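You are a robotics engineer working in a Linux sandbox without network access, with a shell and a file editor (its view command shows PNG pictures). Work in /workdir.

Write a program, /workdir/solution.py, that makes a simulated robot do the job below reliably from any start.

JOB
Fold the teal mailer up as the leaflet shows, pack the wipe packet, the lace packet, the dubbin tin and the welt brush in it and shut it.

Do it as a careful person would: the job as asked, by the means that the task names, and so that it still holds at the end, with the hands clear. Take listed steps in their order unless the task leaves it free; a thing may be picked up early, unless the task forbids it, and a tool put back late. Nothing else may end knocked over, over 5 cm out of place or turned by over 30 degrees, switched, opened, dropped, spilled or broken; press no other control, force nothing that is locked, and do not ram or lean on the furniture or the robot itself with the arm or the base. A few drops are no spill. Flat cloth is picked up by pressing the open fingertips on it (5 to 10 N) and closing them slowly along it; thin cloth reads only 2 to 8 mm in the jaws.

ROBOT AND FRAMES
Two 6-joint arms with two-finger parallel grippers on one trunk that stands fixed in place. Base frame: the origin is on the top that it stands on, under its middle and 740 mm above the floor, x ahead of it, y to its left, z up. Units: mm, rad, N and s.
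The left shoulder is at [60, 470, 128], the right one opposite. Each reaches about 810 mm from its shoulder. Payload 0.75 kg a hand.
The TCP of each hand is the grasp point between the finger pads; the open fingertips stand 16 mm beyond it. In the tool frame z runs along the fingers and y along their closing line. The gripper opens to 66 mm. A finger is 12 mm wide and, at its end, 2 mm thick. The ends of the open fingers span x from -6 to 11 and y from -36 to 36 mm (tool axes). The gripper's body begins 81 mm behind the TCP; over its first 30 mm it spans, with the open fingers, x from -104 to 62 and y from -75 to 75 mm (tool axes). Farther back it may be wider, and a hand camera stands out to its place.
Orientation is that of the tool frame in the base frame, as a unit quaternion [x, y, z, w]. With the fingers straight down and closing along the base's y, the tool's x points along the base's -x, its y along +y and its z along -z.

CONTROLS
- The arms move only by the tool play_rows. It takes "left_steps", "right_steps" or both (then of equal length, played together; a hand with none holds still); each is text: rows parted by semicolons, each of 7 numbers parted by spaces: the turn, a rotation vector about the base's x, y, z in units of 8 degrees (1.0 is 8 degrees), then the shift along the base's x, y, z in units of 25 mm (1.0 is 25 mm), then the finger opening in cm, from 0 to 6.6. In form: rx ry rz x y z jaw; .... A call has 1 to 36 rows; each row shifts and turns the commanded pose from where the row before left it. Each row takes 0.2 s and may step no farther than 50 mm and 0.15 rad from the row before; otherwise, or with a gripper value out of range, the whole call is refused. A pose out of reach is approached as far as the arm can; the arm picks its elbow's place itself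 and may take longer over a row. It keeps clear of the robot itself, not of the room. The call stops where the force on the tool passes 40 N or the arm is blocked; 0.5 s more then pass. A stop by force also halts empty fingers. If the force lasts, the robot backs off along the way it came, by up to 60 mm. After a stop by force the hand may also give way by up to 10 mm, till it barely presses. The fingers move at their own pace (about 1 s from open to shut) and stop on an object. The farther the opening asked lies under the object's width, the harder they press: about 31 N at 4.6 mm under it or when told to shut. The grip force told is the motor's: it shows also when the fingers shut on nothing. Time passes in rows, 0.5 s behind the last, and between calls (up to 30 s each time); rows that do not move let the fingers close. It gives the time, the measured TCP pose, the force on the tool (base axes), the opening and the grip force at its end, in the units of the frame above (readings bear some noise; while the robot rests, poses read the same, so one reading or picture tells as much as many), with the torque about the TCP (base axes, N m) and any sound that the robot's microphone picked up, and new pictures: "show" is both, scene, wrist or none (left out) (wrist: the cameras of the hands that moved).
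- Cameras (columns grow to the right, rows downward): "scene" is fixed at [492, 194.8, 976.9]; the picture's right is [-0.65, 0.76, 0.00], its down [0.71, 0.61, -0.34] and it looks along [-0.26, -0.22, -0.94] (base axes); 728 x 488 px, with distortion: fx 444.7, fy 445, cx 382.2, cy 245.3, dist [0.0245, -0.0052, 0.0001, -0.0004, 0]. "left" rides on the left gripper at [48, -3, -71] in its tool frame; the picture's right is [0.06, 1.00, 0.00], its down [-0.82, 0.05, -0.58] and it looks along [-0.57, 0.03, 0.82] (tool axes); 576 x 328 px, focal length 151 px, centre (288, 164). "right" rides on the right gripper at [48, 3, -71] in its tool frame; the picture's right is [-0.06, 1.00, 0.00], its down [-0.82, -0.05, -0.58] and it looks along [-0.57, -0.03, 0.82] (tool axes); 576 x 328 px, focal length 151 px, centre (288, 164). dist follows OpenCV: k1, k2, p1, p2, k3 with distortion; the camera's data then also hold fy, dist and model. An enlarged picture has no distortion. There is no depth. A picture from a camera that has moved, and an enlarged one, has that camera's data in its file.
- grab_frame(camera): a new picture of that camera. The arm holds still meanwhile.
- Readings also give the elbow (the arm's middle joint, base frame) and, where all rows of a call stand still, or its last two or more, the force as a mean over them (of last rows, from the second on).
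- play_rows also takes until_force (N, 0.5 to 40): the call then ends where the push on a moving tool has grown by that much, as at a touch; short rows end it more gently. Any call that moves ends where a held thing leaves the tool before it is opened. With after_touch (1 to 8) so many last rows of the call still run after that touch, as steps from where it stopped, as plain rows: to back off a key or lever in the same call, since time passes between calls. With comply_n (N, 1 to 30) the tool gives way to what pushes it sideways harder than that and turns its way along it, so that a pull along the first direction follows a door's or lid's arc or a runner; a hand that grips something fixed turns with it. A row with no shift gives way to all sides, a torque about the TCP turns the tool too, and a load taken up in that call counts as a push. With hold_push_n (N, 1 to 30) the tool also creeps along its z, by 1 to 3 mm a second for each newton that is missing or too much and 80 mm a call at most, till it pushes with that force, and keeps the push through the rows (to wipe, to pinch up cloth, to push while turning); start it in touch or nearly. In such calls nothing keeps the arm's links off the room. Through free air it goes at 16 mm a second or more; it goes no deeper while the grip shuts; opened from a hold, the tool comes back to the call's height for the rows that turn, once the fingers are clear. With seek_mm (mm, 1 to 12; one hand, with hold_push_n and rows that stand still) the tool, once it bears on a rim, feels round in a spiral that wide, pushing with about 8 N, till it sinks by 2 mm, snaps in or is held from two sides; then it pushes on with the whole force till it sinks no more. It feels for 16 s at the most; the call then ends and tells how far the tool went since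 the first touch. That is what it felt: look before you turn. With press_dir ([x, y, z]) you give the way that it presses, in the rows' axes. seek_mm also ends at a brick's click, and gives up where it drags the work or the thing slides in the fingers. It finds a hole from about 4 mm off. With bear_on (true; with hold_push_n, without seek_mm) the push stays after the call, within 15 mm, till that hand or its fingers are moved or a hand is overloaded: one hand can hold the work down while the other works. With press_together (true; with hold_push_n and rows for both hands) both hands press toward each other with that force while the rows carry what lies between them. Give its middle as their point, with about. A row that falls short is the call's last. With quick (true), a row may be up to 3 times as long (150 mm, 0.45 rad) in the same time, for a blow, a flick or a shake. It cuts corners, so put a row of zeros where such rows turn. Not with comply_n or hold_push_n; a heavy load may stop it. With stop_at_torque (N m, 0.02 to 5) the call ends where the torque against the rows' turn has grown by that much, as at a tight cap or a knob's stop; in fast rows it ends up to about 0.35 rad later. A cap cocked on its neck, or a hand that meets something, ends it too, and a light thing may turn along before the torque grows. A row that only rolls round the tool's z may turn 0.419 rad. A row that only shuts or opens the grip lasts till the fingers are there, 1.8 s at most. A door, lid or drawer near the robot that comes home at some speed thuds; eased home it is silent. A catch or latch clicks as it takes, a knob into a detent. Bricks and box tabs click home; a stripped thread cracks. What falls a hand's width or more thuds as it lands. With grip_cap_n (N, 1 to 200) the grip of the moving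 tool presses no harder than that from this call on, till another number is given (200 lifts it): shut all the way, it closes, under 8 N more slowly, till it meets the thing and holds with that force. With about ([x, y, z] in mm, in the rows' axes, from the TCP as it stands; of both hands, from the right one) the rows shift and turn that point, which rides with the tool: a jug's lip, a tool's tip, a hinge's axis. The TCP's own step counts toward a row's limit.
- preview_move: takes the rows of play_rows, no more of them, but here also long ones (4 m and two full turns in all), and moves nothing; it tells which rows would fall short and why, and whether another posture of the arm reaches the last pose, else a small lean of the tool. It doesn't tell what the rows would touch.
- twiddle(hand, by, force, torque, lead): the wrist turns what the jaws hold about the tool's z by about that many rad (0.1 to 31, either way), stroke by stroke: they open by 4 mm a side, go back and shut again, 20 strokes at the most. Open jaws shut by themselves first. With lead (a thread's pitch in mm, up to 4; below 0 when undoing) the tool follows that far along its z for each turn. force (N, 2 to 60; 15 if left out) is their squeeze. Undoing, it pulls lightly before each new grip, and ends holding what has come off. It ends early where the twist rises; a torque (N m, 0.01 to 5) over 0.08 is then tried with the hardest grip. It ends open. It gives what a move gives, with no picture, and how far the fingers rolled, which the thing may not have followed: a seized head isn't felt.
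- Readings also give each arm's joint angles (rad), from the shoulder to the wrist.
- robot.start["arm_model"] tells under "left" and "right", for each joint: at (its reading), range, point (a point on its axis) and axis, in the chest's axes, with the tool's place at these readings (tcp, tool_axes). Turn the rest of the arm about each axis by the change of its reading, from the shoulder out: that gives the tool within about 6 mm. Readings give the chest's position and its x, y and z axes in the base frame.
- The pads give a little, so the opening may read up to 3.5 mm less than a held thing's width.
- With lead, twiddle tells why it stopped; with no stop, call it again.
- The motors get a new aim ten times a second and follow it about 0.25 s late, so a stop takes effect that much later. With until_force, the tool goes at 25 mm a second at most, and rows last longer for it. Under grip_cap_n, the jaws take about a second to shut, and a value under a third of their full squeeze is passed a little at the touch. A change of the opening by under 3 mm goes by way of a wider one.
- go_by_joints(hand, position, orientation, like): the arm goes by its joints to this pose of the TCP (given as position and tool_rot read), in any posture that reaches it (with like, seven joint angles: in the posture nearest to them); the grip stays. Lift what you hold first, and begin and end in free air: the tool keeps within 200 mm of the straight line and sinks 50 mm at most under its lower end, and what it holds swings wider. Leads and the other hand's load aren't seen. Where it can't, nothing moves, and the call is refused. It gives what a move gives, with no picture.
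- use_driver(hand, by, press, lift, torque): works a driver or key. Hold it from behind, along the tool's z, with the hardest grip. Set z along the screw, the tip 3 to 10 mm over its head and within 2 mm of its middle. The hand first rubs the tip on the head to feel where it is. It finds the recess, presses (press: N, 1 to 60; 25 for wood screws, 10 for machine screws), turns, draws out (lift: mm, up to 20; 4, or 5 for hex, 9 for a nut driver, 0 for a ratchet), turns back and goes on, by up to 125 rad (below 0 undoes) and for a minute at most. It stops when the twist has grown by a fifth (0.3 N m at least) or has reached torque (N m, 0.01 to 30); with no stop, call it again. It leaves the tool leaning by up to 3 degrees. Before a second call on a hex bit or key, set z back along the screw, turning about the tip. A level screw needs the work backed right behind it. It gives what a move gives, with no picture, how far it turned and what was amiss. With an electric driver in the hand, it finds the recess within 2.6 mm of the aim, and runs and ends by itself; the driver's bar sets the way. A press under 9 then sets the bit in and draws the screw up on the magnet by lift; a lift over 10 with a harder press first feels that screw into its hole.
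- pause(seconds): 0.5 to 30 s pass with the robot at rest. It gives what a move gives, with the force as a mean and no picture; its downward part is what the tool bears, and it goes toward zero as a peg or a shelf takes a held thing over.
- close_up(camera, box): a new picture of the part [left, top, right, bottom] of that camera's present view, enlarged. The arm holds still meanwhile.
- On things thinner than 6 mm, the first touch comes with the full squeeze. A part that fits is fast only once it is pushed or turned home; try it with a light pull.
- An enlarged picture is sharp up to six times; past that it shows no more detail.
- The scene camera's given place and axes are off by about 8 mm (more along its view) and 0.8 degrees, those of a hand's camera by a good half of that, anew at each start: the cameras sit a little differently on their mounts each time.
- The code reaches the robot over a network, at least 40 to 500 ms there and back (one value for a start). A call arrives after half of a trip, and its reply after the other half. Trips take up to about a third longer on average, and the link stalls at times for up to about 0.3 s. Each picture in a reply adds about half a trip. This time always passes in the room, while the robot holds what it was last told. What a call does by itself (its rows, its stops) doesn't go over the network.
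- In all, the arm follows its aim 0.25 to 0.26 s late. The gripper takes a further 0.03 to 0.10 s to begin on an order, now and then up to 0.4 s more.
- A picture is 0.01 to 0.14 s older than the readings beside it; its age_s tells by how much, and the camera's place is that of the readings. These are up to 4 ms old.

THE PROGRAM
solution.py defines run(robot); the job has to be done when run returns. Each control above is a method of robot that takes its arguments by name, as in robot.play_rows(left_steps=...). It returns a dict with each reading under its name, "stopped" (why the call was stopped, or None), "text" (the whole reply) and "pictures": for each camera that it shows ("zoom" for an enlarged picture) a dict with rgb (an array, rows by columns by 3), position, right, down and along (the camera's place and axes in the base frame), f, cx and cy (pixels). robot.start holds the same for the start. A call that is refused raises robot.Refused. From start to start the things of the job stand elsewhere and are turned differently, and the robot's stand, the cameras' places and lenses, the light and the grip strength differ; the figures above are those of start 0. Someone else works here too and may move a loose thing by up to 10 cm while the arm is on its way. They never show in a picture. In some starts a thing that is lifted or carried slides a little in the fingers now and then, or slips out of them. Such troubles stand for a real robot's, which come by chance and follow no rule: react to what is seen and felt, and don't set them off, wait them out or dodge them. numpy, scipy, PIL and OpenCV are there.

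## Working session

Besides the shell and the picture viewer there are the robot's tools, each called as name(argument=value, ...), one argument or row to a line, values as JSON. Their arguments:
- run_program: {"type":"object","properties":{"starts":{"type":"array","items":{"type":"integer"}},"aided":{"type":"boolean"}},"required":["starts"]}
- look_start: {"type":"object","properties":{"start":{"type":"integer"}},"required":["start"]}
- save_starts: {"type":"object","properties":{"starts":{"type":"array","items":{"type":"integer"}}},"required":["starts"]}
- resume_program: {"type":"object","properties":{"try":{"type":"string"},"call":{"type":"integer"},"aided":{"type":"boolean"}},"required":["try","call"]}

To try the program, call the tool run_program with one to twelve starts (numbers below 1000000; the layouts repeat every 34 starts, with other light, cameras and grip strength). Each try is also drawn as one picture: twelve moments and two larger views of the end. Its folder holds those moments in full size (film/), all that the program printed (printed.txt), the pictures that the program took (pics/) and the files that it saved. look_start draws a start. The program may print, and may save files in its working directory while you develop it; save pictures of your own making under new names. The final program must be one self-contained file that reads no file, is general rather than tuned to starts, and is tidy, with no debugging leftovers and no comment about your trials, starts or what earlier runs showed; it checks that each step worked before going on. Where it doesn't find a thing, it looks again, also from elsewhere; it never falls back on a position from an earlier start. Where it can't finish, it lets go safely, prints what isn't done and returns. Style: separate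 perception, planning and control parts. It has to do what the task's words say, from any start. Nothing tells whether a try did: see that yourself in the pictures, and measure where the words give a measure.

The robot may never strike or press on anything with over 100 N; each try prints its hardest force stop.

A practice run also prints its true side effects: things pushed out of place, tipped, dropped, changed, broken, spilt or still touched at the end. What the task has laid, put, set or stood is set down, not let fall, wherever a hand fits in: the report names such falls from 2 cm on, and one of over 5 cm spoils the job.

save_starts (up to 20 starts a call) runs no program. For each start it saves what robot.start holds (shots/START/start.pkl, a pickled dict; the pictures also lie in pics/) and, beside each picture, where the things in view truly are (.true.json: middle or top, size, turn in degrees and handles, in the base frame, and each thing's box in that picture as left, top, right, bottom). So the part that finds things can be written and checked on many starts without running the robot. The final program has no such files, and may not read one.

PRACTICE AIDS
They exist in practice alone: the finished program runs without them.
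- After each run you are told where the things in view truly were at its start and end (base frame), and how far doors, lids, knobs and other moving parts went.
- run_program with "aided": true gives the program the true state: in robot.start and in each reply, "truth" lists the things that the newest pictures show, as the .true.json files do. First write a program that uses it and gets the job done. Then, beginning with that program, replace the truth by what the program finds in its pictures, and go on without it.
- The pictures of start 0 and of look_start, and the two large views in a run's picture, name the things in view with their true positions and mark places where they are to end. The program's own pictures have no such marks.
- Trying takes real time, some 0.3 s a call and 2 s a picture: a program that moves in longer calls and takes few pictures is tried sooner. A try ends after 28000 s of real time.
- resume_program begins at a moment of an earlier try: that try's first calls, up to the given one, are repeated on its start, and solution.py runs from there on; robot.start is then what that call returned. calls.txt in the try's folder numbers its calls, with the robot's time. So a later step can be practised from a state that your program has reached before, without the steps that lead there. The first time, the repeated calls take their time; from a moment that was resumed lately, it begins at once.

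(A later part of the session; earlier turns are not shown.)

```bash
cd /workdir && sed -n 150,205p src/8_steps.py; cat src/6_planning.py
```

```text
            self.go(side, [nip_back_ear(angle, 0, 20, True) for angle in (12.5, 25, 37.5, 50)], spin=0.4)
            self.go(side, [nip_back_ear(50, 1, 0, True, rows=2), nip_back_ear(50, 3), nip_back_ear(50, 4)], hold=2, grip_cap_n=200)
            self.go(side, [nip_back_ear(50, 12), nip_back_ear(25, 70)])
            self.away(side)
            self.look(doubt)
            expect(self.angle("back ear", side) >= 14, "the ear stayed flat")
        if self.angle("back ear", side) < 80:
            self.go(-side, pinning(-25, 42, (0, -0.35), 16), hold=1)
            self.look()
            approach, sweep = back_ear_sweep(self.angle("back ear", side))
            self.go(side, approach, settle=True)
            self.go(side, sweep, speed=60)
            self.away()
            self.look(doubt)
            expect(self.angle("back ear", side) >= 80, "the ear sprang back")

    def fold_front_wall(self):
        doubts = [anywhere("front", 0, 100, 5)] + [anywhere("front ear" + sign, -60, 30, 10) for sign in SIGN.values()]
        pin = pinning(-20, 22, (0.35, -0.2), 14, EY)
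        self.look(*doubts)
        self.bring(FOLDING_PLACE, 25, 9)
        if self.angle("front") < 14:
            ear = on_back_ear(0, 0, 0, 24)
            self.grasp(RIGHT, [on_back_ear(0, 0, 40, 110, swing=True), replace(ear, jaw=40)], 0.3, 6)
            self.go(RIGHT, [tipped(ear, -290 * EX, -EY, 6.5)], speed=40, settle=True)
            self.go(LEFT, [behind_front_wall(40, 110, jaw=66, swing=True), behind_front_wall(7, 80, jaw=66)], settle=True)
            self.go(LEFT, [behind_front_wall(10, 49, jaw=66, speed=30)])
            self.go(RIGHT, [ear], speed=40)
            self.let_go(RIGHT, 30)
            self.go(RIGHT, pin, hold=1)
            self.go(LEFT, front_wall_start(), speed=40)
            self.away()
            self.look(*doubts)
            expect(self.angle("front") >= 14, "the front wall stayed flat")
        if self.angle("front") < 77:
            self.go(RIGHT, pin, hold=1)
            self.look()
            approach, over, back = front_wall_sweep(self.angle("front"))
            self.go(LEFT, approach, settle=True)
            self.go(LEFT, over, speed=40)
            for force in (12, 17, 22):
                self.go(LEFT, [behind_front_wall(172, 46, force, rows=2)], hold=2)
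                if self.rig.arm[LEFT].lag()[2] > -8:
                    break
            self.go(LEFT, back)
            self.away()
            self.look(*doubts)
            expect(self.angle("front") >= 77, "the front wall sprang back")

    def fold_front_ear(self, side):
        doubt = anywhere("front ear" + SIGN[side], -60, 110, 10)
        self.look(doubt)
        if self.angle("front ear", side) < 80:
            self.bring(FOLDING_PLACE, 25, 9)
            self.take_front_wall(-side, 40)
            self.go(-side, [Way(push=-12 * UP, rows=2)])
# ======================================================================================
# Planning: where the hands go
#
# Ways are written in the mailer's frame for the left hand; placed() mirrors them for the right.
# A crease springs back to about 0.57 * (its largest angle - 12 degrees), so all are bent too far.
# ======================================================================================

FOLDING_PLACE = planar(220, 0, 0)  # both hands reach all panels
RAISING_PLACE = planar(336, 0, -0.04)  # the lid, which lay under the robot's mast, rises clear of it
ROLLING_PLACE = planar(230, 0, 0)
SHUTTING_PLACE = planar(172, 0, 0)  # the wrists can bend far enough to pinch the wings
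OFF_LID = -0.2 * EX  # added to the fingers' direction, it leans a hand away from the open lid


def at(tip, z, y, jaw=0.0, finger=0, close=None, **more):
    """The way that puts the fingertips at `tip`, or with finger = +-1 one of them; the jaws may then `close` further."""
    offset = finger * (jaw / 2 + 1)
    return Way(tool_at(tip, z, np.asarray(y, float), offset), jaw if close is None else close, finger=offset, **more)


def placed(way, side, place):
    mirror = np.diag([1.0, side, 1, 1])
    T = None if way.pose is None else place @ mirror @ way.pose @ mirror
    return replace(way, pose=T, push=(place @ mirror)[:3, :3] @ way.push, finger=way.finger * side)


def tipped(way, pivot, axis, angle):
    """The way that tips the held mailer by `angle` degrees about a line on the table."""
    return Way(pose(3 * UP) @ hinged(pivot, axis, np.radians(angle)) @ way.pose)


def slant(heading, dip):
    """Tool z and y for fingers that dip below the level: inward from the side at heading 0, from the front at 90."""
    level = np.array([-sind(heading), -cosd(heading), 0])
    return level * cosd(dip) - UP * sind(dip), -level * sind(dip) - UP * cosd(dip)


def vantage():
    """Clear of the mailer, which the hand's camera sees from there."""
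    return at((20, 250, 190), (-0.1, -0.45, -1), EY, 66, swing=True)


def outlook(x, y):
    """High over a place on the table, for both hands."""
    return {side: [placed(at((x, y, 200), -UP, EY, 66, swing=True), side, np.eye(4))] for side in SIDES}


def calibration_ways(place):
    """Varied poses from which each hand's camera sees the flat blank."""
    middle = pose([np.clip(place[0, 3], 220, 300), place[1, 3] / 2, 110])
    for x, y, forward, inward, roll in (
        (0, 150, 0, 0.3, -40), (50, 150, -0.7, 0.3, 0), (-60, 130, -0.3, 0.6, -100), (-20, 170, -0.9, 0.9, -130),
        (40, 130, 0.1, 0.2, 60), (0, 170, -0.2, 1.0, 110), (-90, 140, 0, 0.4, -10), (70, 140, 0.5, 0.3, -70),
    ):
        T = tool_at([x, y, 0], [forward, -inward, -1], EY) @ planar(0, 0, np.radians(roll))
        yield {side: placed(Way(T, 66, swing=True), side, middle) for side in SIDES}


def pinning(X, Y, lean, force, y=-EX, jaw=50):
    """Set both fingertips on the flat card and press it to the table."""

    def above(height, **more):
        return at((X, Y, height), (*lean, -1), y, jaw, **more)

    return [above(110, swing=True), above(15), above(5, speed=25), above(5, push=-force * UP, rows=3)]


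def nip_back_ear(angle, height=0, force=0, shut=False, **more):
    """One fingertip on the back ear's crease, the other at its edge, tilted about the first by `angle`."""
    span = 61.4
    width = span - (3 + angle / 20 if angle else 0)
    along, into = EY * cosd(angle - 2.15) + UP * sind(angle - 2.15), EY * sind(angle - 2.15) - UP * cosd(angle - 2.15)
    close = 46 if shut else 66 if angle else span
    return at((-86, EAR - 4.5 + (span - width) / 2, CARD + height), into, along, width, -1, close, push=-force * UP, **more)


def behind_back_ear(angle, radius, force=0, **more):
    point, normal = outside("back ear+", {"back ear+": angle}, -86, EAR + radius)
    return at(point + 2 * normal, *slant(25, np.interp(angle, [60, 160], [45, 75])), 38, 1, push=-force * normal, **more)


def back_ear_sweep(rest):
    """The approach to an ear that stands at the angle `rest`, and the way on: under its edge, over to flat, and back."""
    under = max(9, rest - 14)
    approach = [behind_back_ear(under + 36, 110, swing=True), behind_back_ear(under, 66)]
    over = [behind_back_ear(under + 2, 46, speed=30)]
    over += [behind_back_ear(a, np.interp(a, [20, 60], [46, 42]), 1.5) for a in np.linspace(under + 9, 172, 12)]
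    flat = behind_back_ear(172, 42, 10, rows=2)
    back = [behind_back_ear(*p, speed=80) for p in ((168, 42, 1), (145, 44, 0.5), (120, 52), (105, 66), (100, 100))]
    return approach, over + [flat, flat] + back


def on_back_ear(back, lean, jaw, height=40, **more):
    """Jaws round the folded back ear, `height` from its crease, the fingers leaning forward by `lean` degrees."""
    point, normal = outside("back ear+", {"back": back, "back ear+": 93}, BACK - 32, EAR + height)
    return at(point - normal * CARD / 2, (sind(lean), 0, -cosd(lean)), EY, jaw, **more)


def raising_back_wall(back, jaw=0, height=40, **more):
    """The pinched back ear as a lever: pushed round the crease while the floor is pinned, and then straight down."""
    round_crease = np.array([sind(back + 51), 0, cosd(back + 51)]) * np.interp(back, [0, 12, 60], [0, 6, 4.5])
    push = (round_crease if back <= 62 else np.array([1.5, 0, -8])) * (jaw == 0)
    return on_back_ear(back, 55 - 0.93 * back, jaw, height, push=push, **more)


def behind_front_wall(angle, radius, force=0, jaw=38, **more):
    point, normal = outside("front", {"front": angle}, FRONT + radius, 45)
    return at(point + normal, *slant(55, np.interp(angle, [60, 160], [42, 48])), jaw, 1, push=-force * normal, **more)


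def front_wall_start():
    """Bend the front wall, whose edge lies between the open jaws, just enough for it to stay up a little."""
    up = [behind_front_wall(a, 49, 3.5, 66) for a in (20, 32, 44, 56)]
    return up + [behind_front_wall(*p, jaw=66) for p in ((40, 50, 1), (24, 56), (20, 80), (35, 110))]


def front_wall_sweep(rest):
    """The approach to the wall that stands at the angle `rest`, the way over to nearly flat, and the way back."""
    under = max(8, rest - 14)
    approach = [behind_front_wall(under + 32, 110, swing=True), behind_front_wall(under, 70)]
    over = [behind_front_wall(under + 1, 50, speed=30)]
    for a in np.linspace(under + 12, 168, 16):
        over.append(behind_front_wall(a, np.interp(a, [20, 50], [50, 46]), np.interp(a, [135, 150], [3.5, 6])))
    back = [behind_front_wall(*p, speed=60) for p in ((165, 46, 3), (140, 46, 2), (115, 50, 1), (98, 58), (90, 75), (85, 95))]
    return approach, over, back


def on_front_wall(angle, radius, jaw, Y=22, **more):
    """Jaws round the raised front wall, their tips `radius` from its crease."""
    tip = (FRONT + radius * cosd(angle), Y + 0.35 * (radius - 42), CARD / 2 + radius * sind(angle))
    return at(tip, (-cosd(angle), -0.35, -sind(angle)), -EX, jaw, **more)


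def front_ear_sweep(front):
    def behind(angle, force=0, lift=0, **more):
        point, normal = outside("front ear+", {"front": front, "front ear+": angle}, FRONT + 38, EAR + 44)
        return at(point + 6 * normal + lift * UP, -UP - 0.2 * normal, -EX, push=-force * normal, **more)

    over = [behind(a, 1.2, speed=60) for a in np.linspace(-45, 178, 12)]
    flat = behind(178, 3.5, rows=2)
    back = [behind(a, 1.2 * max(0, a - 90) / 90, speed=80) for a in np.linspace(170, 80, 7)]
    return [behind(-65, lift=60, swing=True), behind(-65)] + over + [flat, flat] + back + [behind(80, lift=60)]


def behind_side(outer, top, inner, radius, force=0, dip=44, **more):
    """Shut fingers against the inner wall, `radius` from its crease."""
    point, normal = outside("inner+", {"outer+": outer, "top+": top, "inner+": inner}, 8, INNER + radius)
    z, y = slant(12, dip)
    return at(point + 4 * normal, z, np.cross(z, y), push=-force * normal, **more)


def side_sweep():
    """Stand the side up, then push near its top, which so creases before the inner wall's crease does."""
    return [behind_side(*p) for p in (
        (15, 2, 2, 45, 1.5, 41), (28, 3, 3, 45, 1.5, 35), (42, 3, 3, 44, 1.5, 29), (56, 4, 4, 38, 1.5, 25),
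        (70, 4, 4, 28, 1.5, 22), (82, 4, 4, 26, 1.5, 22), (88, 6, 4, 26, 3, 24), (89, 15, 9, 26, 4.5, 30),
        (89, 30, 10, 26, 4.5, 38), (89, 45, 10, 26, 4.5, 46), (89, 60, 10, 26, 4.5, 54), (89, 75, 10, 26, 4.5, 62),
        (89, 90, 10, 26, 4.5, 68), (89, 90, 10, 26, 4.5, 68), (86, 84, 10, 28, 0, 68), (78, 75, 10, 32, 0, 65),
        (62, 60, 6, 40, 0, 55), (52, 52, 4, 55, 0, 50), (42, 42, 2, 90, 0, 50),
    )]


def rolling_side():
    """Open fingers, one on the outer wall and one on the inner, that roll the side in and end astride it."""

    def inner_wall(outer, top, inner):
        point, normal = outside("inner+", {"outer+": outer, "top+": top, "inner+": inner}, 0, INNER + 44)
        return point + 1.2 * normal, normal

    def raising(outer, top, dip, force=0, **more):
        point, normal = inner_wall(outer, top, 4)
        z, y = slant(0, dip)
        return at(point, z + OFF_LID, y, 66, -1, push=-force * normal, **more)

    def astride(top, inner, force, **more):
        point = inner_wall(89, top, inner)[0]
        width = OUTER + 3.5 - point[1]
        drop = np.clip(point[2] - 38, 1, np.sqrt(max(68**2 - width**2, 1)))
        z, y = slant(0, np.degrees(np.arctan2(width, drop)))
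        return at(point, z + OFF_LID, y, np.hypot(width, drop) - 2, -1, push=-force * UP, **more)

    ready = [Way(pose(60 * UP) @ raising(15, 45, 38).pose, 66, swing=True), raising(15, 45, 38), raising(30, 45, 31)]
    roll = [raising(outer, 47, dip, force) for outer, dip, force in ((45, 27, 0.5), (60, 27, 1), (75, 29, 1.5), (88, 35, 2))]
    roll += [astride(*p) for p in ((62, 4, 2), (76, 5, 3), (88, 8, 3.5))]
    roll += [astride(*p, rows=2) for p in ((88, 8, 3.5), (90, 20, 3.5), (90, 32, 3.5), (90, 45, 3.5), (88, 60, 2), (84, 76, 0), (80, 88, -2))]
    return ready, roll


def on_side_wall(jaw, height=30, X=0, **more):
    return at((X, EAR, height), -UP + OFF_LID, EY, jaw, **more)


def on_side_top(height, force=0, **more):
    """Shut fingertips over the inner edge of a rolled side's top."""
    return at((0, 93.5, 63.5 + height), -UP + 1.7 * OFF_LID, -EX, push=-force * UP, **more)


def pinching(name, angles, X, Y, heading, jaw, back=0, **more):
    """Jaws round a flap at the blank's point (X, Y), come in from its side edge at `heading`, or `back` mm short of it."""
    T = fold(angles)[INDEX[name]]
    z = T[:3, :3] @ [cosd(heading), -sind(heading), 0]
    return at(put(T, [X, Y, CARD / 2]) - back * z, z, T[:3, 2], jaw, **more)


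def on_tuck(angles, tuck, jaw=0, back=0, **more):
    return pinching("tuck", dict(angles, tuck=tuck), TUCK - 24, 63, 50, jaw, back, **more)


def on_wing(angles, wing, lid, jaw=0, back=0, down=0, **more):
    angles = dict(angles, **{"wing+": wing, "lid": lid})
    return pinching("wing+", angles, LID - 76, WING + 33, 39, jaw, back, push=-down * UP, **more)


def backstop():
    """Set the fingertips on the table behind the back wall, so that the box cannot slide away."""

    def behind(*tip, **more):
        return at(tip, (0.55, -0.8, -1), EX, **more)

    return ([behind(-85, 125, 90, swing=True), behind(-78, 80, 28), behind(-72, 62, 14), behind(-66, 62, 6, speed=40)],
            [behind(-65, 62, 2, speed=20), behind(-65, 62, 2, push=-14 * UP, rows=3)])


def astride_tuck(angles, lid, tuck, back=0, **more):
    """One fingertip on the lid and one on the tuck flap, beyond the lid's middle."""
    angles = dict(angles, lid=lid, tuck=tuck)
    on_lid, on_flap = (point + 1.5 * normal for point, normal in (
        outside("lid", angles, TUCK + 22, -50), outside("tuck", angles, TUCK - 30, -50)))
    across = unit(on_flap - on_lid)
    z = unit(np.cross(EY, across) - 0.4 * EY)
    return at(on_lid - back * z, z, across, min(66, np.linalg.norm(on_flap - on_lid) - 2), -1, **more)


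def pressing_lid(angles, lid, force=0, height=0, dip=90, jaw=56, **more):
    """One fingertip on the lid; the other passes in front of the front wall."""
    point = outside("lid", dict(angles, lid=lid), TUCK + 22, -50)[0]
    z, y = slant(90, dip)
    return at(point + (1.5 + height) * UP, z - 0.4 * EY, y, jaw, -1, push=-force * UP, **more)


# ======================================================================================
# Planning: the things
# ======================================================================================

# Each thing's place in the box, in the order of packing: two layers, clear of the wings and the tuck flap.
PACKING = {
    "wipe packet": pose([-6, -30, CARD]),
    "lace packet": pose([-6, 30, CARD]),
    "dubbin tin": pose([-6, -30, CARD + 17]),
    "welt brush": pose([-6, 30, CARD + 17]),
}
GRIP = tool_at((0, 0, 4), (-sind(15), 0, -cosd(15)), EY)  # in a thing's frame; it leans away from the open lid
CARRY_HEIGHT = 30


def gap(points, polygon):
    """How far the nearest of some points lies outside a convex polygon."""
    hull = cv2.convexHull(polygon[:, :2].astype(np.float32))
    return min(-cv2.pointPolygonTest(hull, (float(x), float(y)), True) for x, y, *_ in points)


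def working_areas(place):
    """Convex areas that the blank sweeps from where it lies, and in which the hands work low."""
    parts = [[(x, y, 0) for x in xs for y in (-half, half)] for xs, half in (((-61, 61), 226), ((-120, 120), 150), ((-290, -120), 139))]
    way = [blend(place, FOLDING_PLACE, t) for t in np.linspace(0, 1, 5)]
    areas = [np.r_[put(a, part), put(b, part)] for a, b in zip(way, way[1:]) for part in parts]
    areas += [np.r_[put(FOLDING_PLACE, part), put(RAISING_PLACE, part)] for part in parts]
    hands = [[(x, y, 0) for x in xs for y in (-half, half)] for xs, half in (((-35, 60), 270), ((-210, 150), 215))]
    return areas + [put(FOLDING_PLACE, part) for part in hands]


def room_around(thing, areas):
    corners = thing.outline()
    rim = np.concatenate([np.linspace(a, b, 3, endpoint=False) for a, b in zip(corners, np.roll(corners, 1, 0))])
    return min(gap(rim, area) for area in areas)


def grips(thing, arm, others):
    """The frames in which the hand could take a thing where it lies, the best first."""
    rated = []
    for yaw in np.radians(np.arange(0, 360, 30 if thing.round else 180)):
        place = thing.place @ planar(0, 0, yaw)
        postures = [arm.posture(pose(height * UP) @ place @ GRIP) for height in (0, 110)]
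        if all(q is not None and q[4] > 0.3 for q in postures):
            fingers = put(place, [[x, y, 0] for x in (-8, 12) for y in (-42, 42)])
            cramped = max([12 - gap(fingers, other.outline()) for other in others] + [0])
            body = put(place, [130, 0, 0])[:2]
            blocked = max(0, 140 - np.linalg.norm(body - shoulder(arm.side)[:2]), (175 - abs(body[1])) * (body[0] < 160))
            rated.append((0.3 * cramped + 0.05 * blocked + abs(postures[0][5] - 1), place))
    return [place for _, place in sorted(rated, key=lambda pair: pair[0])]


def parking_place(thing, arm, areas, others):
    """The nearest place out of the way at which the hand can set a thing down and take it again."""
    spots = [planar(x, arm.side * y, yaw) for x in range(0, 301, 20) for y in range(220, 521, 20) for yaw in np.radians([0, -45 * arm.side, 45 * arm.side])]
    for place in sorted(spots, key=lambda place: np.linalg.norm(place[:2, 3] - thing.place[:2, 3])):
        parked = replace(thing, place=place)
        if (gap([shoulder(arm.side)], parked.outline()) > 125
                and room_around(parked, areas) > 25
                and all(room_around(parked, [other.outline()]) > 35 for other in others)
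                and all(arm.posture(pose(height * UP) @ place @ GRIP) is not None for height in (0, 110))):
            return place
    raise Trouble(f"there is no room to put the {thing.name} aside")
```

```bash
cd /workdir && cat src/7_lookout.py src/4_things.py dev/hooks.py; cat mk lg tools/sl tools/sub.py
```

```text
# ======================================================================================
# Looking: the cameras at work
# ======================================================================================

BLANK_BOUNDS = np.array([[x, y, 0] for x in (-290, 130) for y in (-230, 230)])
GOOD_AGREEMENT, LEAST_AGREEMENT = 0.55, 0.35
LEAST_LIKENESS = 0.3


class Lookout:
    """Keeps track of the mailer and the things."""

    def __init__(self, rig):
        self.rig = rig
        self.mailer = Mailer()
        self.things = things_to_pack()

    def find_blank(self):
        self.mailer.place = planar(260, 25, 0)
        view = self.rig.view()
        if self.mailer.search(view, 156, 45) < 0.4:
            raise Trouble("the blank is not in sight")
        self.mailer.refine([view], 8, {})

    def calibrate(self):
        """Learn the errors of both arms and of all cameras, and the blank's true place, from views of the blank."""
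        rig, place, ahead = self.rig, self.mailer.place, 90
        sightings = []
        for ways in calibration_ways(place):
            ways = {side: [way] for side, way in ways.items() if rig.arm[side].posture(way.pose) is not None}
            if ways:
                rig.move(ways, speed=200)
            for side in ways:
                seen, fit = fit_camera(rig.view(side), place, ahead, [14] * 3 + [0.08] * 3, 30)
                if fit.inliers > 60:
                    spread = fit.covariance + np.diag([0.3] * 3 + [0.002] * 3) ** 2
                    sightings.append((side, rig.arm[side].q, inverse(place) @ seen, np.linalg.inv(np.linalg.cholesky(spread))))

        def split(x):
            left, right, shift = np.split(x, [len(ERROR_SIGMA), 2 * len(ERROR_SIGMA)])
            return {LEFT: left, RIGHT: right}, place @ planar(*shift)

        def residuals(x):
            errors, blank = split(x)
            gaps = [(weight, inverse(blank @ seen) @ rig.arm[side].camera(q, errors[side]) @ pose([0, 0, ahead]))
                    for side, q, seen, weight in sightings]
            return np.concatenate([weight @ np.r_[gap[:3, 3], rotvec(gap[:3, :3])] for weight, gap in gaps])

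        if min(sum(sighting[0] == side for sighting in sightings) for side in SIDES) < 5:
            raise Trouble("the hands' cameras saw too little of the blank")
        sigma = np.r_[ERROR_SIGMA, ERROR_SIGMA, 15, 15, 0.02]
        x = np.zeros(len(sigma))
        for scale in (30, 5, 2.5):
            x, misfit, _ = robust_step(residuals, x, sigma, scale)
        if np.mean(np.abs(misfit) > 3) > 0.1:
            raise Trouble("the views of the blank disagree")
        errors, self.mailer.place = split(x)
        for side, arm in rig.arm.items():
            arm.errors = errors[side]
            arm.goal = arm.true(arm.aim)

    def calibrate_scene(self):
        rig, place = self.rig, self.mailer.place
        rig.move(outlook(210, 330), speed=200)
        rig.scene_correction = np.eye(4)
        view = rig.view(points=put(place, BLANK_BOUNDS * 1.1))
        told, apparent = view.pose, Mailer(place)
        apparent.search(view, 36, 0)
        apparent.refine([view], 8, {})
        view.pose = place @ inverse(apparent.place) @ told
        seen, fit = fit_camera(view, place, 0, [10, 10, 18] + [0.015] * 3, 8)
        if fit.inliers < 80:
            raise Trouble("the scene camera saw too little of the blank")
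        rig.scene_correction = seen @ inverse(told)

    def look(self, *doubts):
        """Bring the mailer's place up to date, and the crease angles in doubt; a doubt lists the options for some of them."""
        mailer = self.mailer
        corners = np.concatenate([put(mailer.place @ T, np.c_[p.outline, 0 * p.outline[:, 0]]) for T, p in zip(fold(mailer.angles), PANELS.values())])
        bounds = np.r_[corners - 25, corners + 25, put(mailer.place, [[0, 0, 120]])]
        views = [self.rig.view(side, bounds) for side in (None, *SIDES)]
        names = [name for doubt in doubts for name in doubt[0]]
        sure = ~carried_by(names)
        mailer.refine(views, 18, {}, sure)
        nearby = mailer.agreement(views, sure), mailer.place
        if nearby[0] < GOOD_AGREEMENT:
            wide = [self.rig.view(side) for side in (None, *SIDES)]
            mailer.search(wide[0], 132, 40)
            mailer.refine(wide, 12, {}, sure)
            if mailer.agreement(wide, sure) > nearby[0] + 0.1:
                views = wide
            else:
                mailer.place = nearby[1]
        for doubt in doubts:
            mailer.choose(views, doubt)
        mailer.refine(views, 5, {name: 5 if name in names else 2 for name in PANELS if name in names or abs(mailer.angles[name]) > 20})
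        if mailer.agreement(views) < LEAST_AGREEMENT:
            raise Trouble("the mailer does not look as expected")

    def find_things(self, things):
        """Look for those of the things whose place is unknown, from more and more places."""
        for x, y in ((210, 330), (280, 130), (120, 290), (330, 330), (260, 450)):
            if all(thing.place is not None for thing in things):
                return
            self.rig.move(outlook(x, y), speed=200)
            for side in (None, *SIDES):
                missing = [thing for thing in things if thing.place is None]
                view = self.rig.view(side) if missing else None
                for thing in missing:
                    score, place = spot(thing, view, (-80, -620), (540, 620), self.mailer.place)
                    if score > LEAST_LIKENESS:
                        thing.place = place
        for thing in things:
            if thing.place is None:
                raise Trouble(f"the {thing.name} is not in sight")

    def sight(self, thing, side, near, within):
        """The thing's place as a hand's camera sees it, up to `within` mm from the place `near`; None if it is not there."""
        middle = near[:3, 3]
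        view = self.rig.view(side, middle + np.array([[x, y, 10] for x in (-1, 1) for y in (-1, 1)]) * [within + 50, within + 50, 1])
        score, place = spot(thing, view, middle[:2] - within, middle[:2] + within, self.mailer.place, middle[2])
        return place if score > LEAST_LIKENESS else None
# ======================================================================================
# Perception: the things to be packed
# ======================================================================================

# Colours as log(red / green), log(blue / green) and log(green), each less the table's: (mean, tolerance).
TABLE = (0, 0, -0.1), (0.1, 0.1, 0.5)
PALE = (-0.23, 0.18, 0.7), (0.1, 0.1, 0.42)
YELLOW = (-0.08, -0.75, 0.45), (0.18, 0.45, 0.45)
RED = (0.8, 0.08, -0.8), (0.55, 0.25, 0.8)
LIGHT_WOOD = (-0.04, -0.07, 0.42), (0.08, 0.08, 0.24)
TEAL_INK = (-0.85, 0.24, 0.1), (0.45, 0.2, 0.8)


@dataclass
class Thing:
    """A thing's make, and the frame under its middle, with X along its length."""

    name: str
    size: tuple
    colour: tuple
    trim: tuple = None  # the colour of its stripe or rim
    round: bool = False
    place: np.ndarray = None

    def outline(self, margin=0.0):
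        corners = np.array([[1, 1, 0], [-1, 1, 0], [-1, -1, 0], [1, -1, 0]])
        return put(self.place, corners * (np.array(self.size) / 2 + margin))

    def zones(self, yaw, step):
        """Its top's plain part, its trim and the ring around it, as masks of `step` mm a cell."""
        half = np.array(self.size[:2]) / 2
        cells = np.arange(-(np.hypot(*half) // step) - 4, np.hypot(*half) // step + 4.5) * step
        uv = np.stack(np.meshgrid(cells, cells), -1) @ turn(UP, yaw)[:2, :2]
        out = np.linalg.norm(uv, axis=-1) - half[0] if self.round else (np.abs(uv) - half).max(-1)
        top = np.clip(0.5 - out / step, 0, 1)
        trim = top * np.clip(0.5 + (out + 5 if self.round else uv[..., 1] - 0.6 * half[1]) / step, 0, 1) * bool(self.trim)
        return top - trim, trim, np.clip(0.5 - (out - 3 * step - 2) / step, 0, 1) - top


def things_to_pack():
    return [
        Thing("wipe packet", (70, 48, 17), PALE, TEAL_INK),
        Thing("lace packet", (75, 40, 17), YELLOW, TEAL_INK),
        Thing("dubbin tin", (55, 55, 18), PALE, RED, round=True),
        Thing("welt brush", (80, 26, 20), LIGHT_WOOD),
    ]


def log_colours(rgb):
    red, green, blue = np.moveaxis(np.log(rgb + 8), -1, 0)
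    return np.stack([red - green, blue - green, green], -1)


def likeness(colours, colour, shaded=False):
    mean, tolerance = colour
    gaps = (colours - mean) / tolerance / [1, 1, 4 if shaded else 1]
    return np.exp(-((gaps**2).sum(-1) ** 2) / 2).astype(np.float32)


def from_above(view, low, high, height, step):
    """The level plane at a height as the view shows it, in colours less the table's; also the cells' places."""
    cells = np.stack(np.meshgrid(*(np.arange(a, b, step) for a, b in zip(low, high)), [height]), -1)[:, :, 0]
    pixels, depths = view.project(cells)
    blur = max(0.3 * step * view.f / max(np.median(depths), 100), 0.3)
    colours = log_colours(look_up(cv2.GaussianBlur(view.image, (0, 0), blur), pixels))
    colours[~view.shows(pixels, depths)] = 9
    everywhere = log_colours(view.image[::4, ::4]).reshape(-1, 3)
    wood = everywhere[(everywhere[:, 0] > 0.15) & (everywhere[:, 1] < -0.1)]
    if len(wood):
        colours -= np.median(wood, axis=0)
    table = likeness(colours, TABLE)
    window = (int(130 / step),) * 2
    colours[..., 2] -= cv2.blur(table * colours[..., 2], window) / (cv2.blur(table, window) + 0.02)
    return colours, cells


def spot(thing, view, low, high, box, ground=0.0):
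    """Where between the corners low and high a view shows the thing: how well it does, and the place.

    It is sought on the table around the mailer's floor at `box`, or inside if the height of its ground is given.
    """
    yaws = np.arange(0, 1 if thing.round else 360 if thing.trim else 180, 12.0)
    for step, yaw_step in ((3.0, 3), (1.5, 1), (0.75, 0)):
        colours, cells = from_above(view, np.subtract(low, 70), np.add(high, 70), ground + thing.size[2], step)
        plain, trimmed = (likeness(colours, colour, ground > 0) for colour in (thing.colour, thing.trim or thing.colour))
        beyond = (np.abs(put(inverse(box), cells)[..., :2]) - [FRONT, OUTER]).max(-1)
        on_table = (cv2.blur(likeness(colours, TABLE), (int(120 / step),) * 2) > 0.2) & (beyond > 20)
        allowed = (beyond < -10 if ground else on_table) & (cells[..., :2] >= low).all(-1) & (cells[..., :2] <= high).all(-1)
        options = []
        for yaw in yaws:
            body, trim, ring = (zone / max(zone.sum(), 1) for zone in thing.zones(np.radians(yaw), step))
            score = cv2.filter2D(plain, -1, body - ring)
            if thing.trim:
                score *= np.sqrt(np.abs(cv2.filter2D(trimmed, -1, trim)))
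            best = np.unravel_index(np.where(allowed, score, -1).argmax(), score.shape)
            options.append((score[best] * allowed[best], *cells[best][:2], yaw))
        score, x, y, yaw = max(options)
        low, high = np.array([x, y]) - 2 * step, np.array([x, y]) + 2 * step
        yaws = [0] if thing.round else yaw + yaw_step * np.arange(-3, 4)
    return score, pose([0, 0, ground]) @ planar(x, y, np.radians(yaw))
# ---- dev hooks (never in the final file)
import pickle,os,time,sys,builtins,traceback,json
np.set_printoptions(precision=1,suppress=True,linewidth=200)
DEV=dict(views=[],told={},truth={},log=None,last={})
def note(*a): builtins.print(*a,file=DEV['log'],flush=True)
def vs(v,d=0): return '('+' '.join('%.*f'%(d,x) for x in v)+')'
def short(n): return n.replace('front ','f').replace('back ','b')
def true_angles(things):
    A={}
    for t in things:
        if 'now' in t and t['name'].startswith('teal mailer '):
            n=t['name'][12:];sd='+' if 'right' in n else '-' if 'left' in n else ''
            n=n.replace('right ','').replace('left ','').replace(' wall','').replace('wall ','').replace('lid w','w').replace(' flap','')
            A[n+sd]=t['now']
    return A
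def true_place():
    m=DEV['truth'].get('teal mailer')
    return None if m is None else planar(*m['centre'][:2],np.radians((m['yaw']-90+90)%180-90))
def place_error(P):
    T=true_place()
    return '' if T is None else 'err'+vs([*(P[:2,3]-T[:2,3]),np.degrees(yaw_of(P)-yaw_of(T))],1)
class Spy:
    def __init__(s,robot): s._r=robot;s.start=robot.start;s.Refused=robot.Refused;s._took(robot.start)
    def _took(s,r):
        if 'time_s' in r: DEV['last']=r
        for t in r.get('truth',[]): DEV['truth'][t['name']]=t
        DEV['fresh']=r.get('truth',[])
        if r.get('stopped'): note('  STOP',r['stopped'][:70])
        if r.get('heard'): note('  HEARD',r['heard'])
        return r
    def __getattr__(s,n):
        f=getattr(s._r,n)
        return (lambda *a,**k:s._took(f(*a,**k))) if callable(f) else f
def calls(): return DEV['robot']._r._n-1+DEV.get('base',0)
def tell(rig,place,msg,sides=SIDES):
    r=DEV['last'];s=f"{msg} #{calls()} t{r['time_s']:.0f}";Mi=inverse(place)
    for k in sides:
        a=rig.arm[k];s+=f" {a.name[0]}{vs(put(Mi,a.tip()))} e{vs(Mi[:3,:3]@-a.lag())} F{vs(Mi[:3,:3]@r[a.name+'_ft_force'])} w{a.width:.0f}"
    m=DEV['truth'].get('teal mailer')
    if m:
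        key=(*m['centre'],m['yaw'],m['tilt'])
        if key!=DEV.get('mkey'): s+=f" | {vs(m['centre'])} {m['yaw']-90:.0f} {m['tilt'] or ''}"
        DEV['mkey']=key
    ch={n:v for n,v in true_angles(DEV['truth'].values()).items() if abs(v-DEV['told'].get(n,0))>1.5};DEV['told'].update(ch)
    note(s,*[f"{short(n)}={v:.0f}" for n,v in sorted(ch.items())])
_view=Rig.view
def _spied_view(self,side=None,points=None):
    v=_view(self,side,points);v.index=len(DEV['views'])
    DEV['views'].append(dict(side=side,pose=v.pose,call=calls(),by=sys._getframe(1).f_code.co_name,truth=dict(DEV['truth']),fresh=[t['name'] for t in DEV['fresh']],
        tool={k:(a.true(),a.width) for k,a in self.arm.items()}))
    return v
Rig.view=_spied_view
def dev(main):
    def run(robot):
        DEV['log']=open('log.txt','w');DEV['robot']=spy=Spy(robot);globals()['print']=note;t0=time.time()
        try: main(spy)
        except Exception: note("\n".join(l[:170] for l in traceback.format_exc().splitlines()[-9:] if "^^" not in l and "~~" not in l))
        note('END t=%.0f real=%.0f cpu=%.0f'%(DEV['last']['time_s'],time.time()-t0,time.process_time()))
        pickle.dump({k:DEV.get(k) for k in ('views','looks')},open('views.pkl','wb'));DEV['log'].close()
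    return run
def start_number(): return int(os.getcwd().split('start')[-1])
_go=Job.go
def _spied_go(self,sides,ways,**k):
    DEV['job']=self
    try: _go(self,sides,ways,**k)
    finally:
        f=sys._getframe(1)
        if f.f_code.co_name not in ('away','let_go'):
            tell(self.rig,self.mailer.place,f' {f.f_code.co_name[:12]}:{f.f_lineno}',np.atleast_1d(sides).tolist())
Job.go=_spied_go
_follow=Rig.follow
def _spied_follow(self,side,ways,**k):
    for w in ways: _follow(self,side,[w],**k);tell(self,DEV['job'].mailer.place,'  follow'+vs(self.arm[side].push[:3]),[side])
Rig.follow=_spied_follow
_look=Lookout.look
def _spied_look(self,*doubts):
    m=self.mailer;rec=dict(place=m.place,angles=dict(m.angles),doubts=doubts,first=len(DEV['views']));DEV.setdefault('looks',[]).append(rec);t0=time.process_time()
    try: _look(self,*doubts)
    finally:
        rec['last']=len(DEV['views']);T=true_angles(DEV['truth'].values());names=[n for d in doubts for n in d[0]]
        note(f" LOOK{len(DEV['looks'])-1} #{calls()}",vs([*m.place[:2,3],np.degrees(yaw_of(m.place))]),place_error(m.place),'agree %.2f'%DEV.get('agree',0),
             *[f"{short(n)}={m.angles[n]:.0f}/{T.get(n,-999):.0f}" for n in PANELS if n in names or abs(m.angles[n]-T.get(n,0))>5],'cpu%.0f'%(time.process_time()-t0))
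Lookout.look=_spied_look
_agree=Mailer.agreement
def _spied_agree(self,*a): DEV['agree']=_agree(self,*a);return DEV['agree']
Mailer.agreement=_spied_agree
_spot=spot
def spot(thing,view,*a):
    sc,P=_spot(thing,view,*a);t=DEV['truth'].get(thing.name)
    note(f' SPOT v{view.index}',thing.name,'%.2f'%sc,vs(P[:3,3]),'true '+vs(t['centre'])+f" dyaw {(np.degrees(yaw_of(P))-t['yaw']+90)%180-90:.0f} tilt {t['tilt']}" if t else '');return sc,P
def save_state(job,i):
    lens={n:{k:v for k,v in vars(l).items() if k not in ('image','teal')} for n,l in job.rig.lens.items()}
    pickle.dump(dict(step=i,call=calls(),arms={k:vars(a) for k,a in job.rig.arm.items()},lens=lens,corr=job.rig.scene_correction,mailer=vars(job.mailer),
        things={t.name:t.place for t in job.lookout.things},loose=[t.name for t in job.loose],truth=DEV['truth']),open(f'state{i}.pkl','wb'))
def load_state(path,robot):
    S=pickle.load(open(path,'rb'));job=Job.__new__(Job);rig=job.rig=Rig.__new__(Rig);rig.robot=robot;rig.clicks=0;job.clicks_before={1:0,-1:0};rig.scene_correction=S['corr'];rig.arm={};rig.lens={}
    for k,d in S['arms'].items(): rig.arm[k]=Arm.__new__(Arm);vars(rig.arm[k]).update(d)
    for k,d in S['lens'].items(): rig.lens[k]=View.__new__(View);vars(rig.lens[k]).update(d)
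    job.lookout=Lookout(rig);job.mailer,job.look=job.lookout.mailer,job.lookout.look;vars(job.mailer).update(S['mailer'])
    for t in job.lookout.things: t.place=S['things'][t.name]
    job.loose=[t for t in job.lookout.things if t.name in S['loose']];DEV['base']=S['call'];DEV['truth']={**S['truth'],**DEV['truth']}
    return job,S['step']
def whole(robot,state=None,until=99,tries=None):
    job,first=load_state(state,robot) if state else (Job(robot),0);DEV['job']=job
    if tries: globals()['TRIES']=tries
    for i,(title,step) in enumerate(job.steps()):
        if first<=i<until:
            save_state(job,i);note(f"STEP {i} {title} #{calls()} t{DEV['last']['time_s']:.0f}")
            if not attempt(job,title,step): note('GAVE UP at',i,title);return job
    save_state(job,min(until,i+1));note('DONE #%d'%calls(),*[f"{short(n)}={v:.0f}" for n,v in sorted(true_angles(DEV['truth'].values()).items())]);return job
def fine(job,msg,side):
    A=true_angles(DEV['truth'].values());a=job.rig.arm[side];r=DEV['last'];g=SIGN[side]
    note(msg,'t%.0f'%r['time_s'],vs([A[n+g] for n in ('outer','top','inner')],1),'w%.1f g%.0f'%(a.width,r[a.name+'_grasp_force']),'z%.1f'%a.tip()[2],'F'+vs(r[a.name+'_ft_force']))
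#!/bin/sh
cd /workdir && python3 build.py dev/hooks.py dev/e.py && python3 -m py_compile solution.py && rm -rf __pycache__
#!/bin/sh
# lg [pattern]: logs of the last run
cd /workdir; n=$(ls runs | tail -1 | cut -c1-3); for d in runs/${n}_*; do echo "== $d"; grep -E "${1:-.}" $d/log.txt; done
#!/bin/sh
# sl RUN START STEP [pattern] [n]: that step's log lines
awk "/^STEP /{p=(\$2==$3)} p" /workdir/runs/$1_start$2/log.txt | grep -E "${4:-.}" | head -${5:-99} | sed 's/ t[0-9]* / /; s/ cpu[0-9]*//' | cut -c1-175
def sub(p,a,b):
    s=open(p).read();assert s.count(a)==1,(a,s.count(a));open(p,'w').write(s.replace(a,b))
def between(p,a,b,new):
    s=open(p).read();assert s.count(a)==1,(a,s.count(a));i=s.index(a);j=s.index(b,i);open(p,'w').write(s[:i]+new+s[j:])
G,M,V,T,C,P,K,S=['/workdir/src/'+n+'.py' for n in '1_geometry 2_model 3_perception 4_things 5_control 6_planning 7_lookout 8_steps'.split()]
H='/workdir/dev/hooks.py'
```

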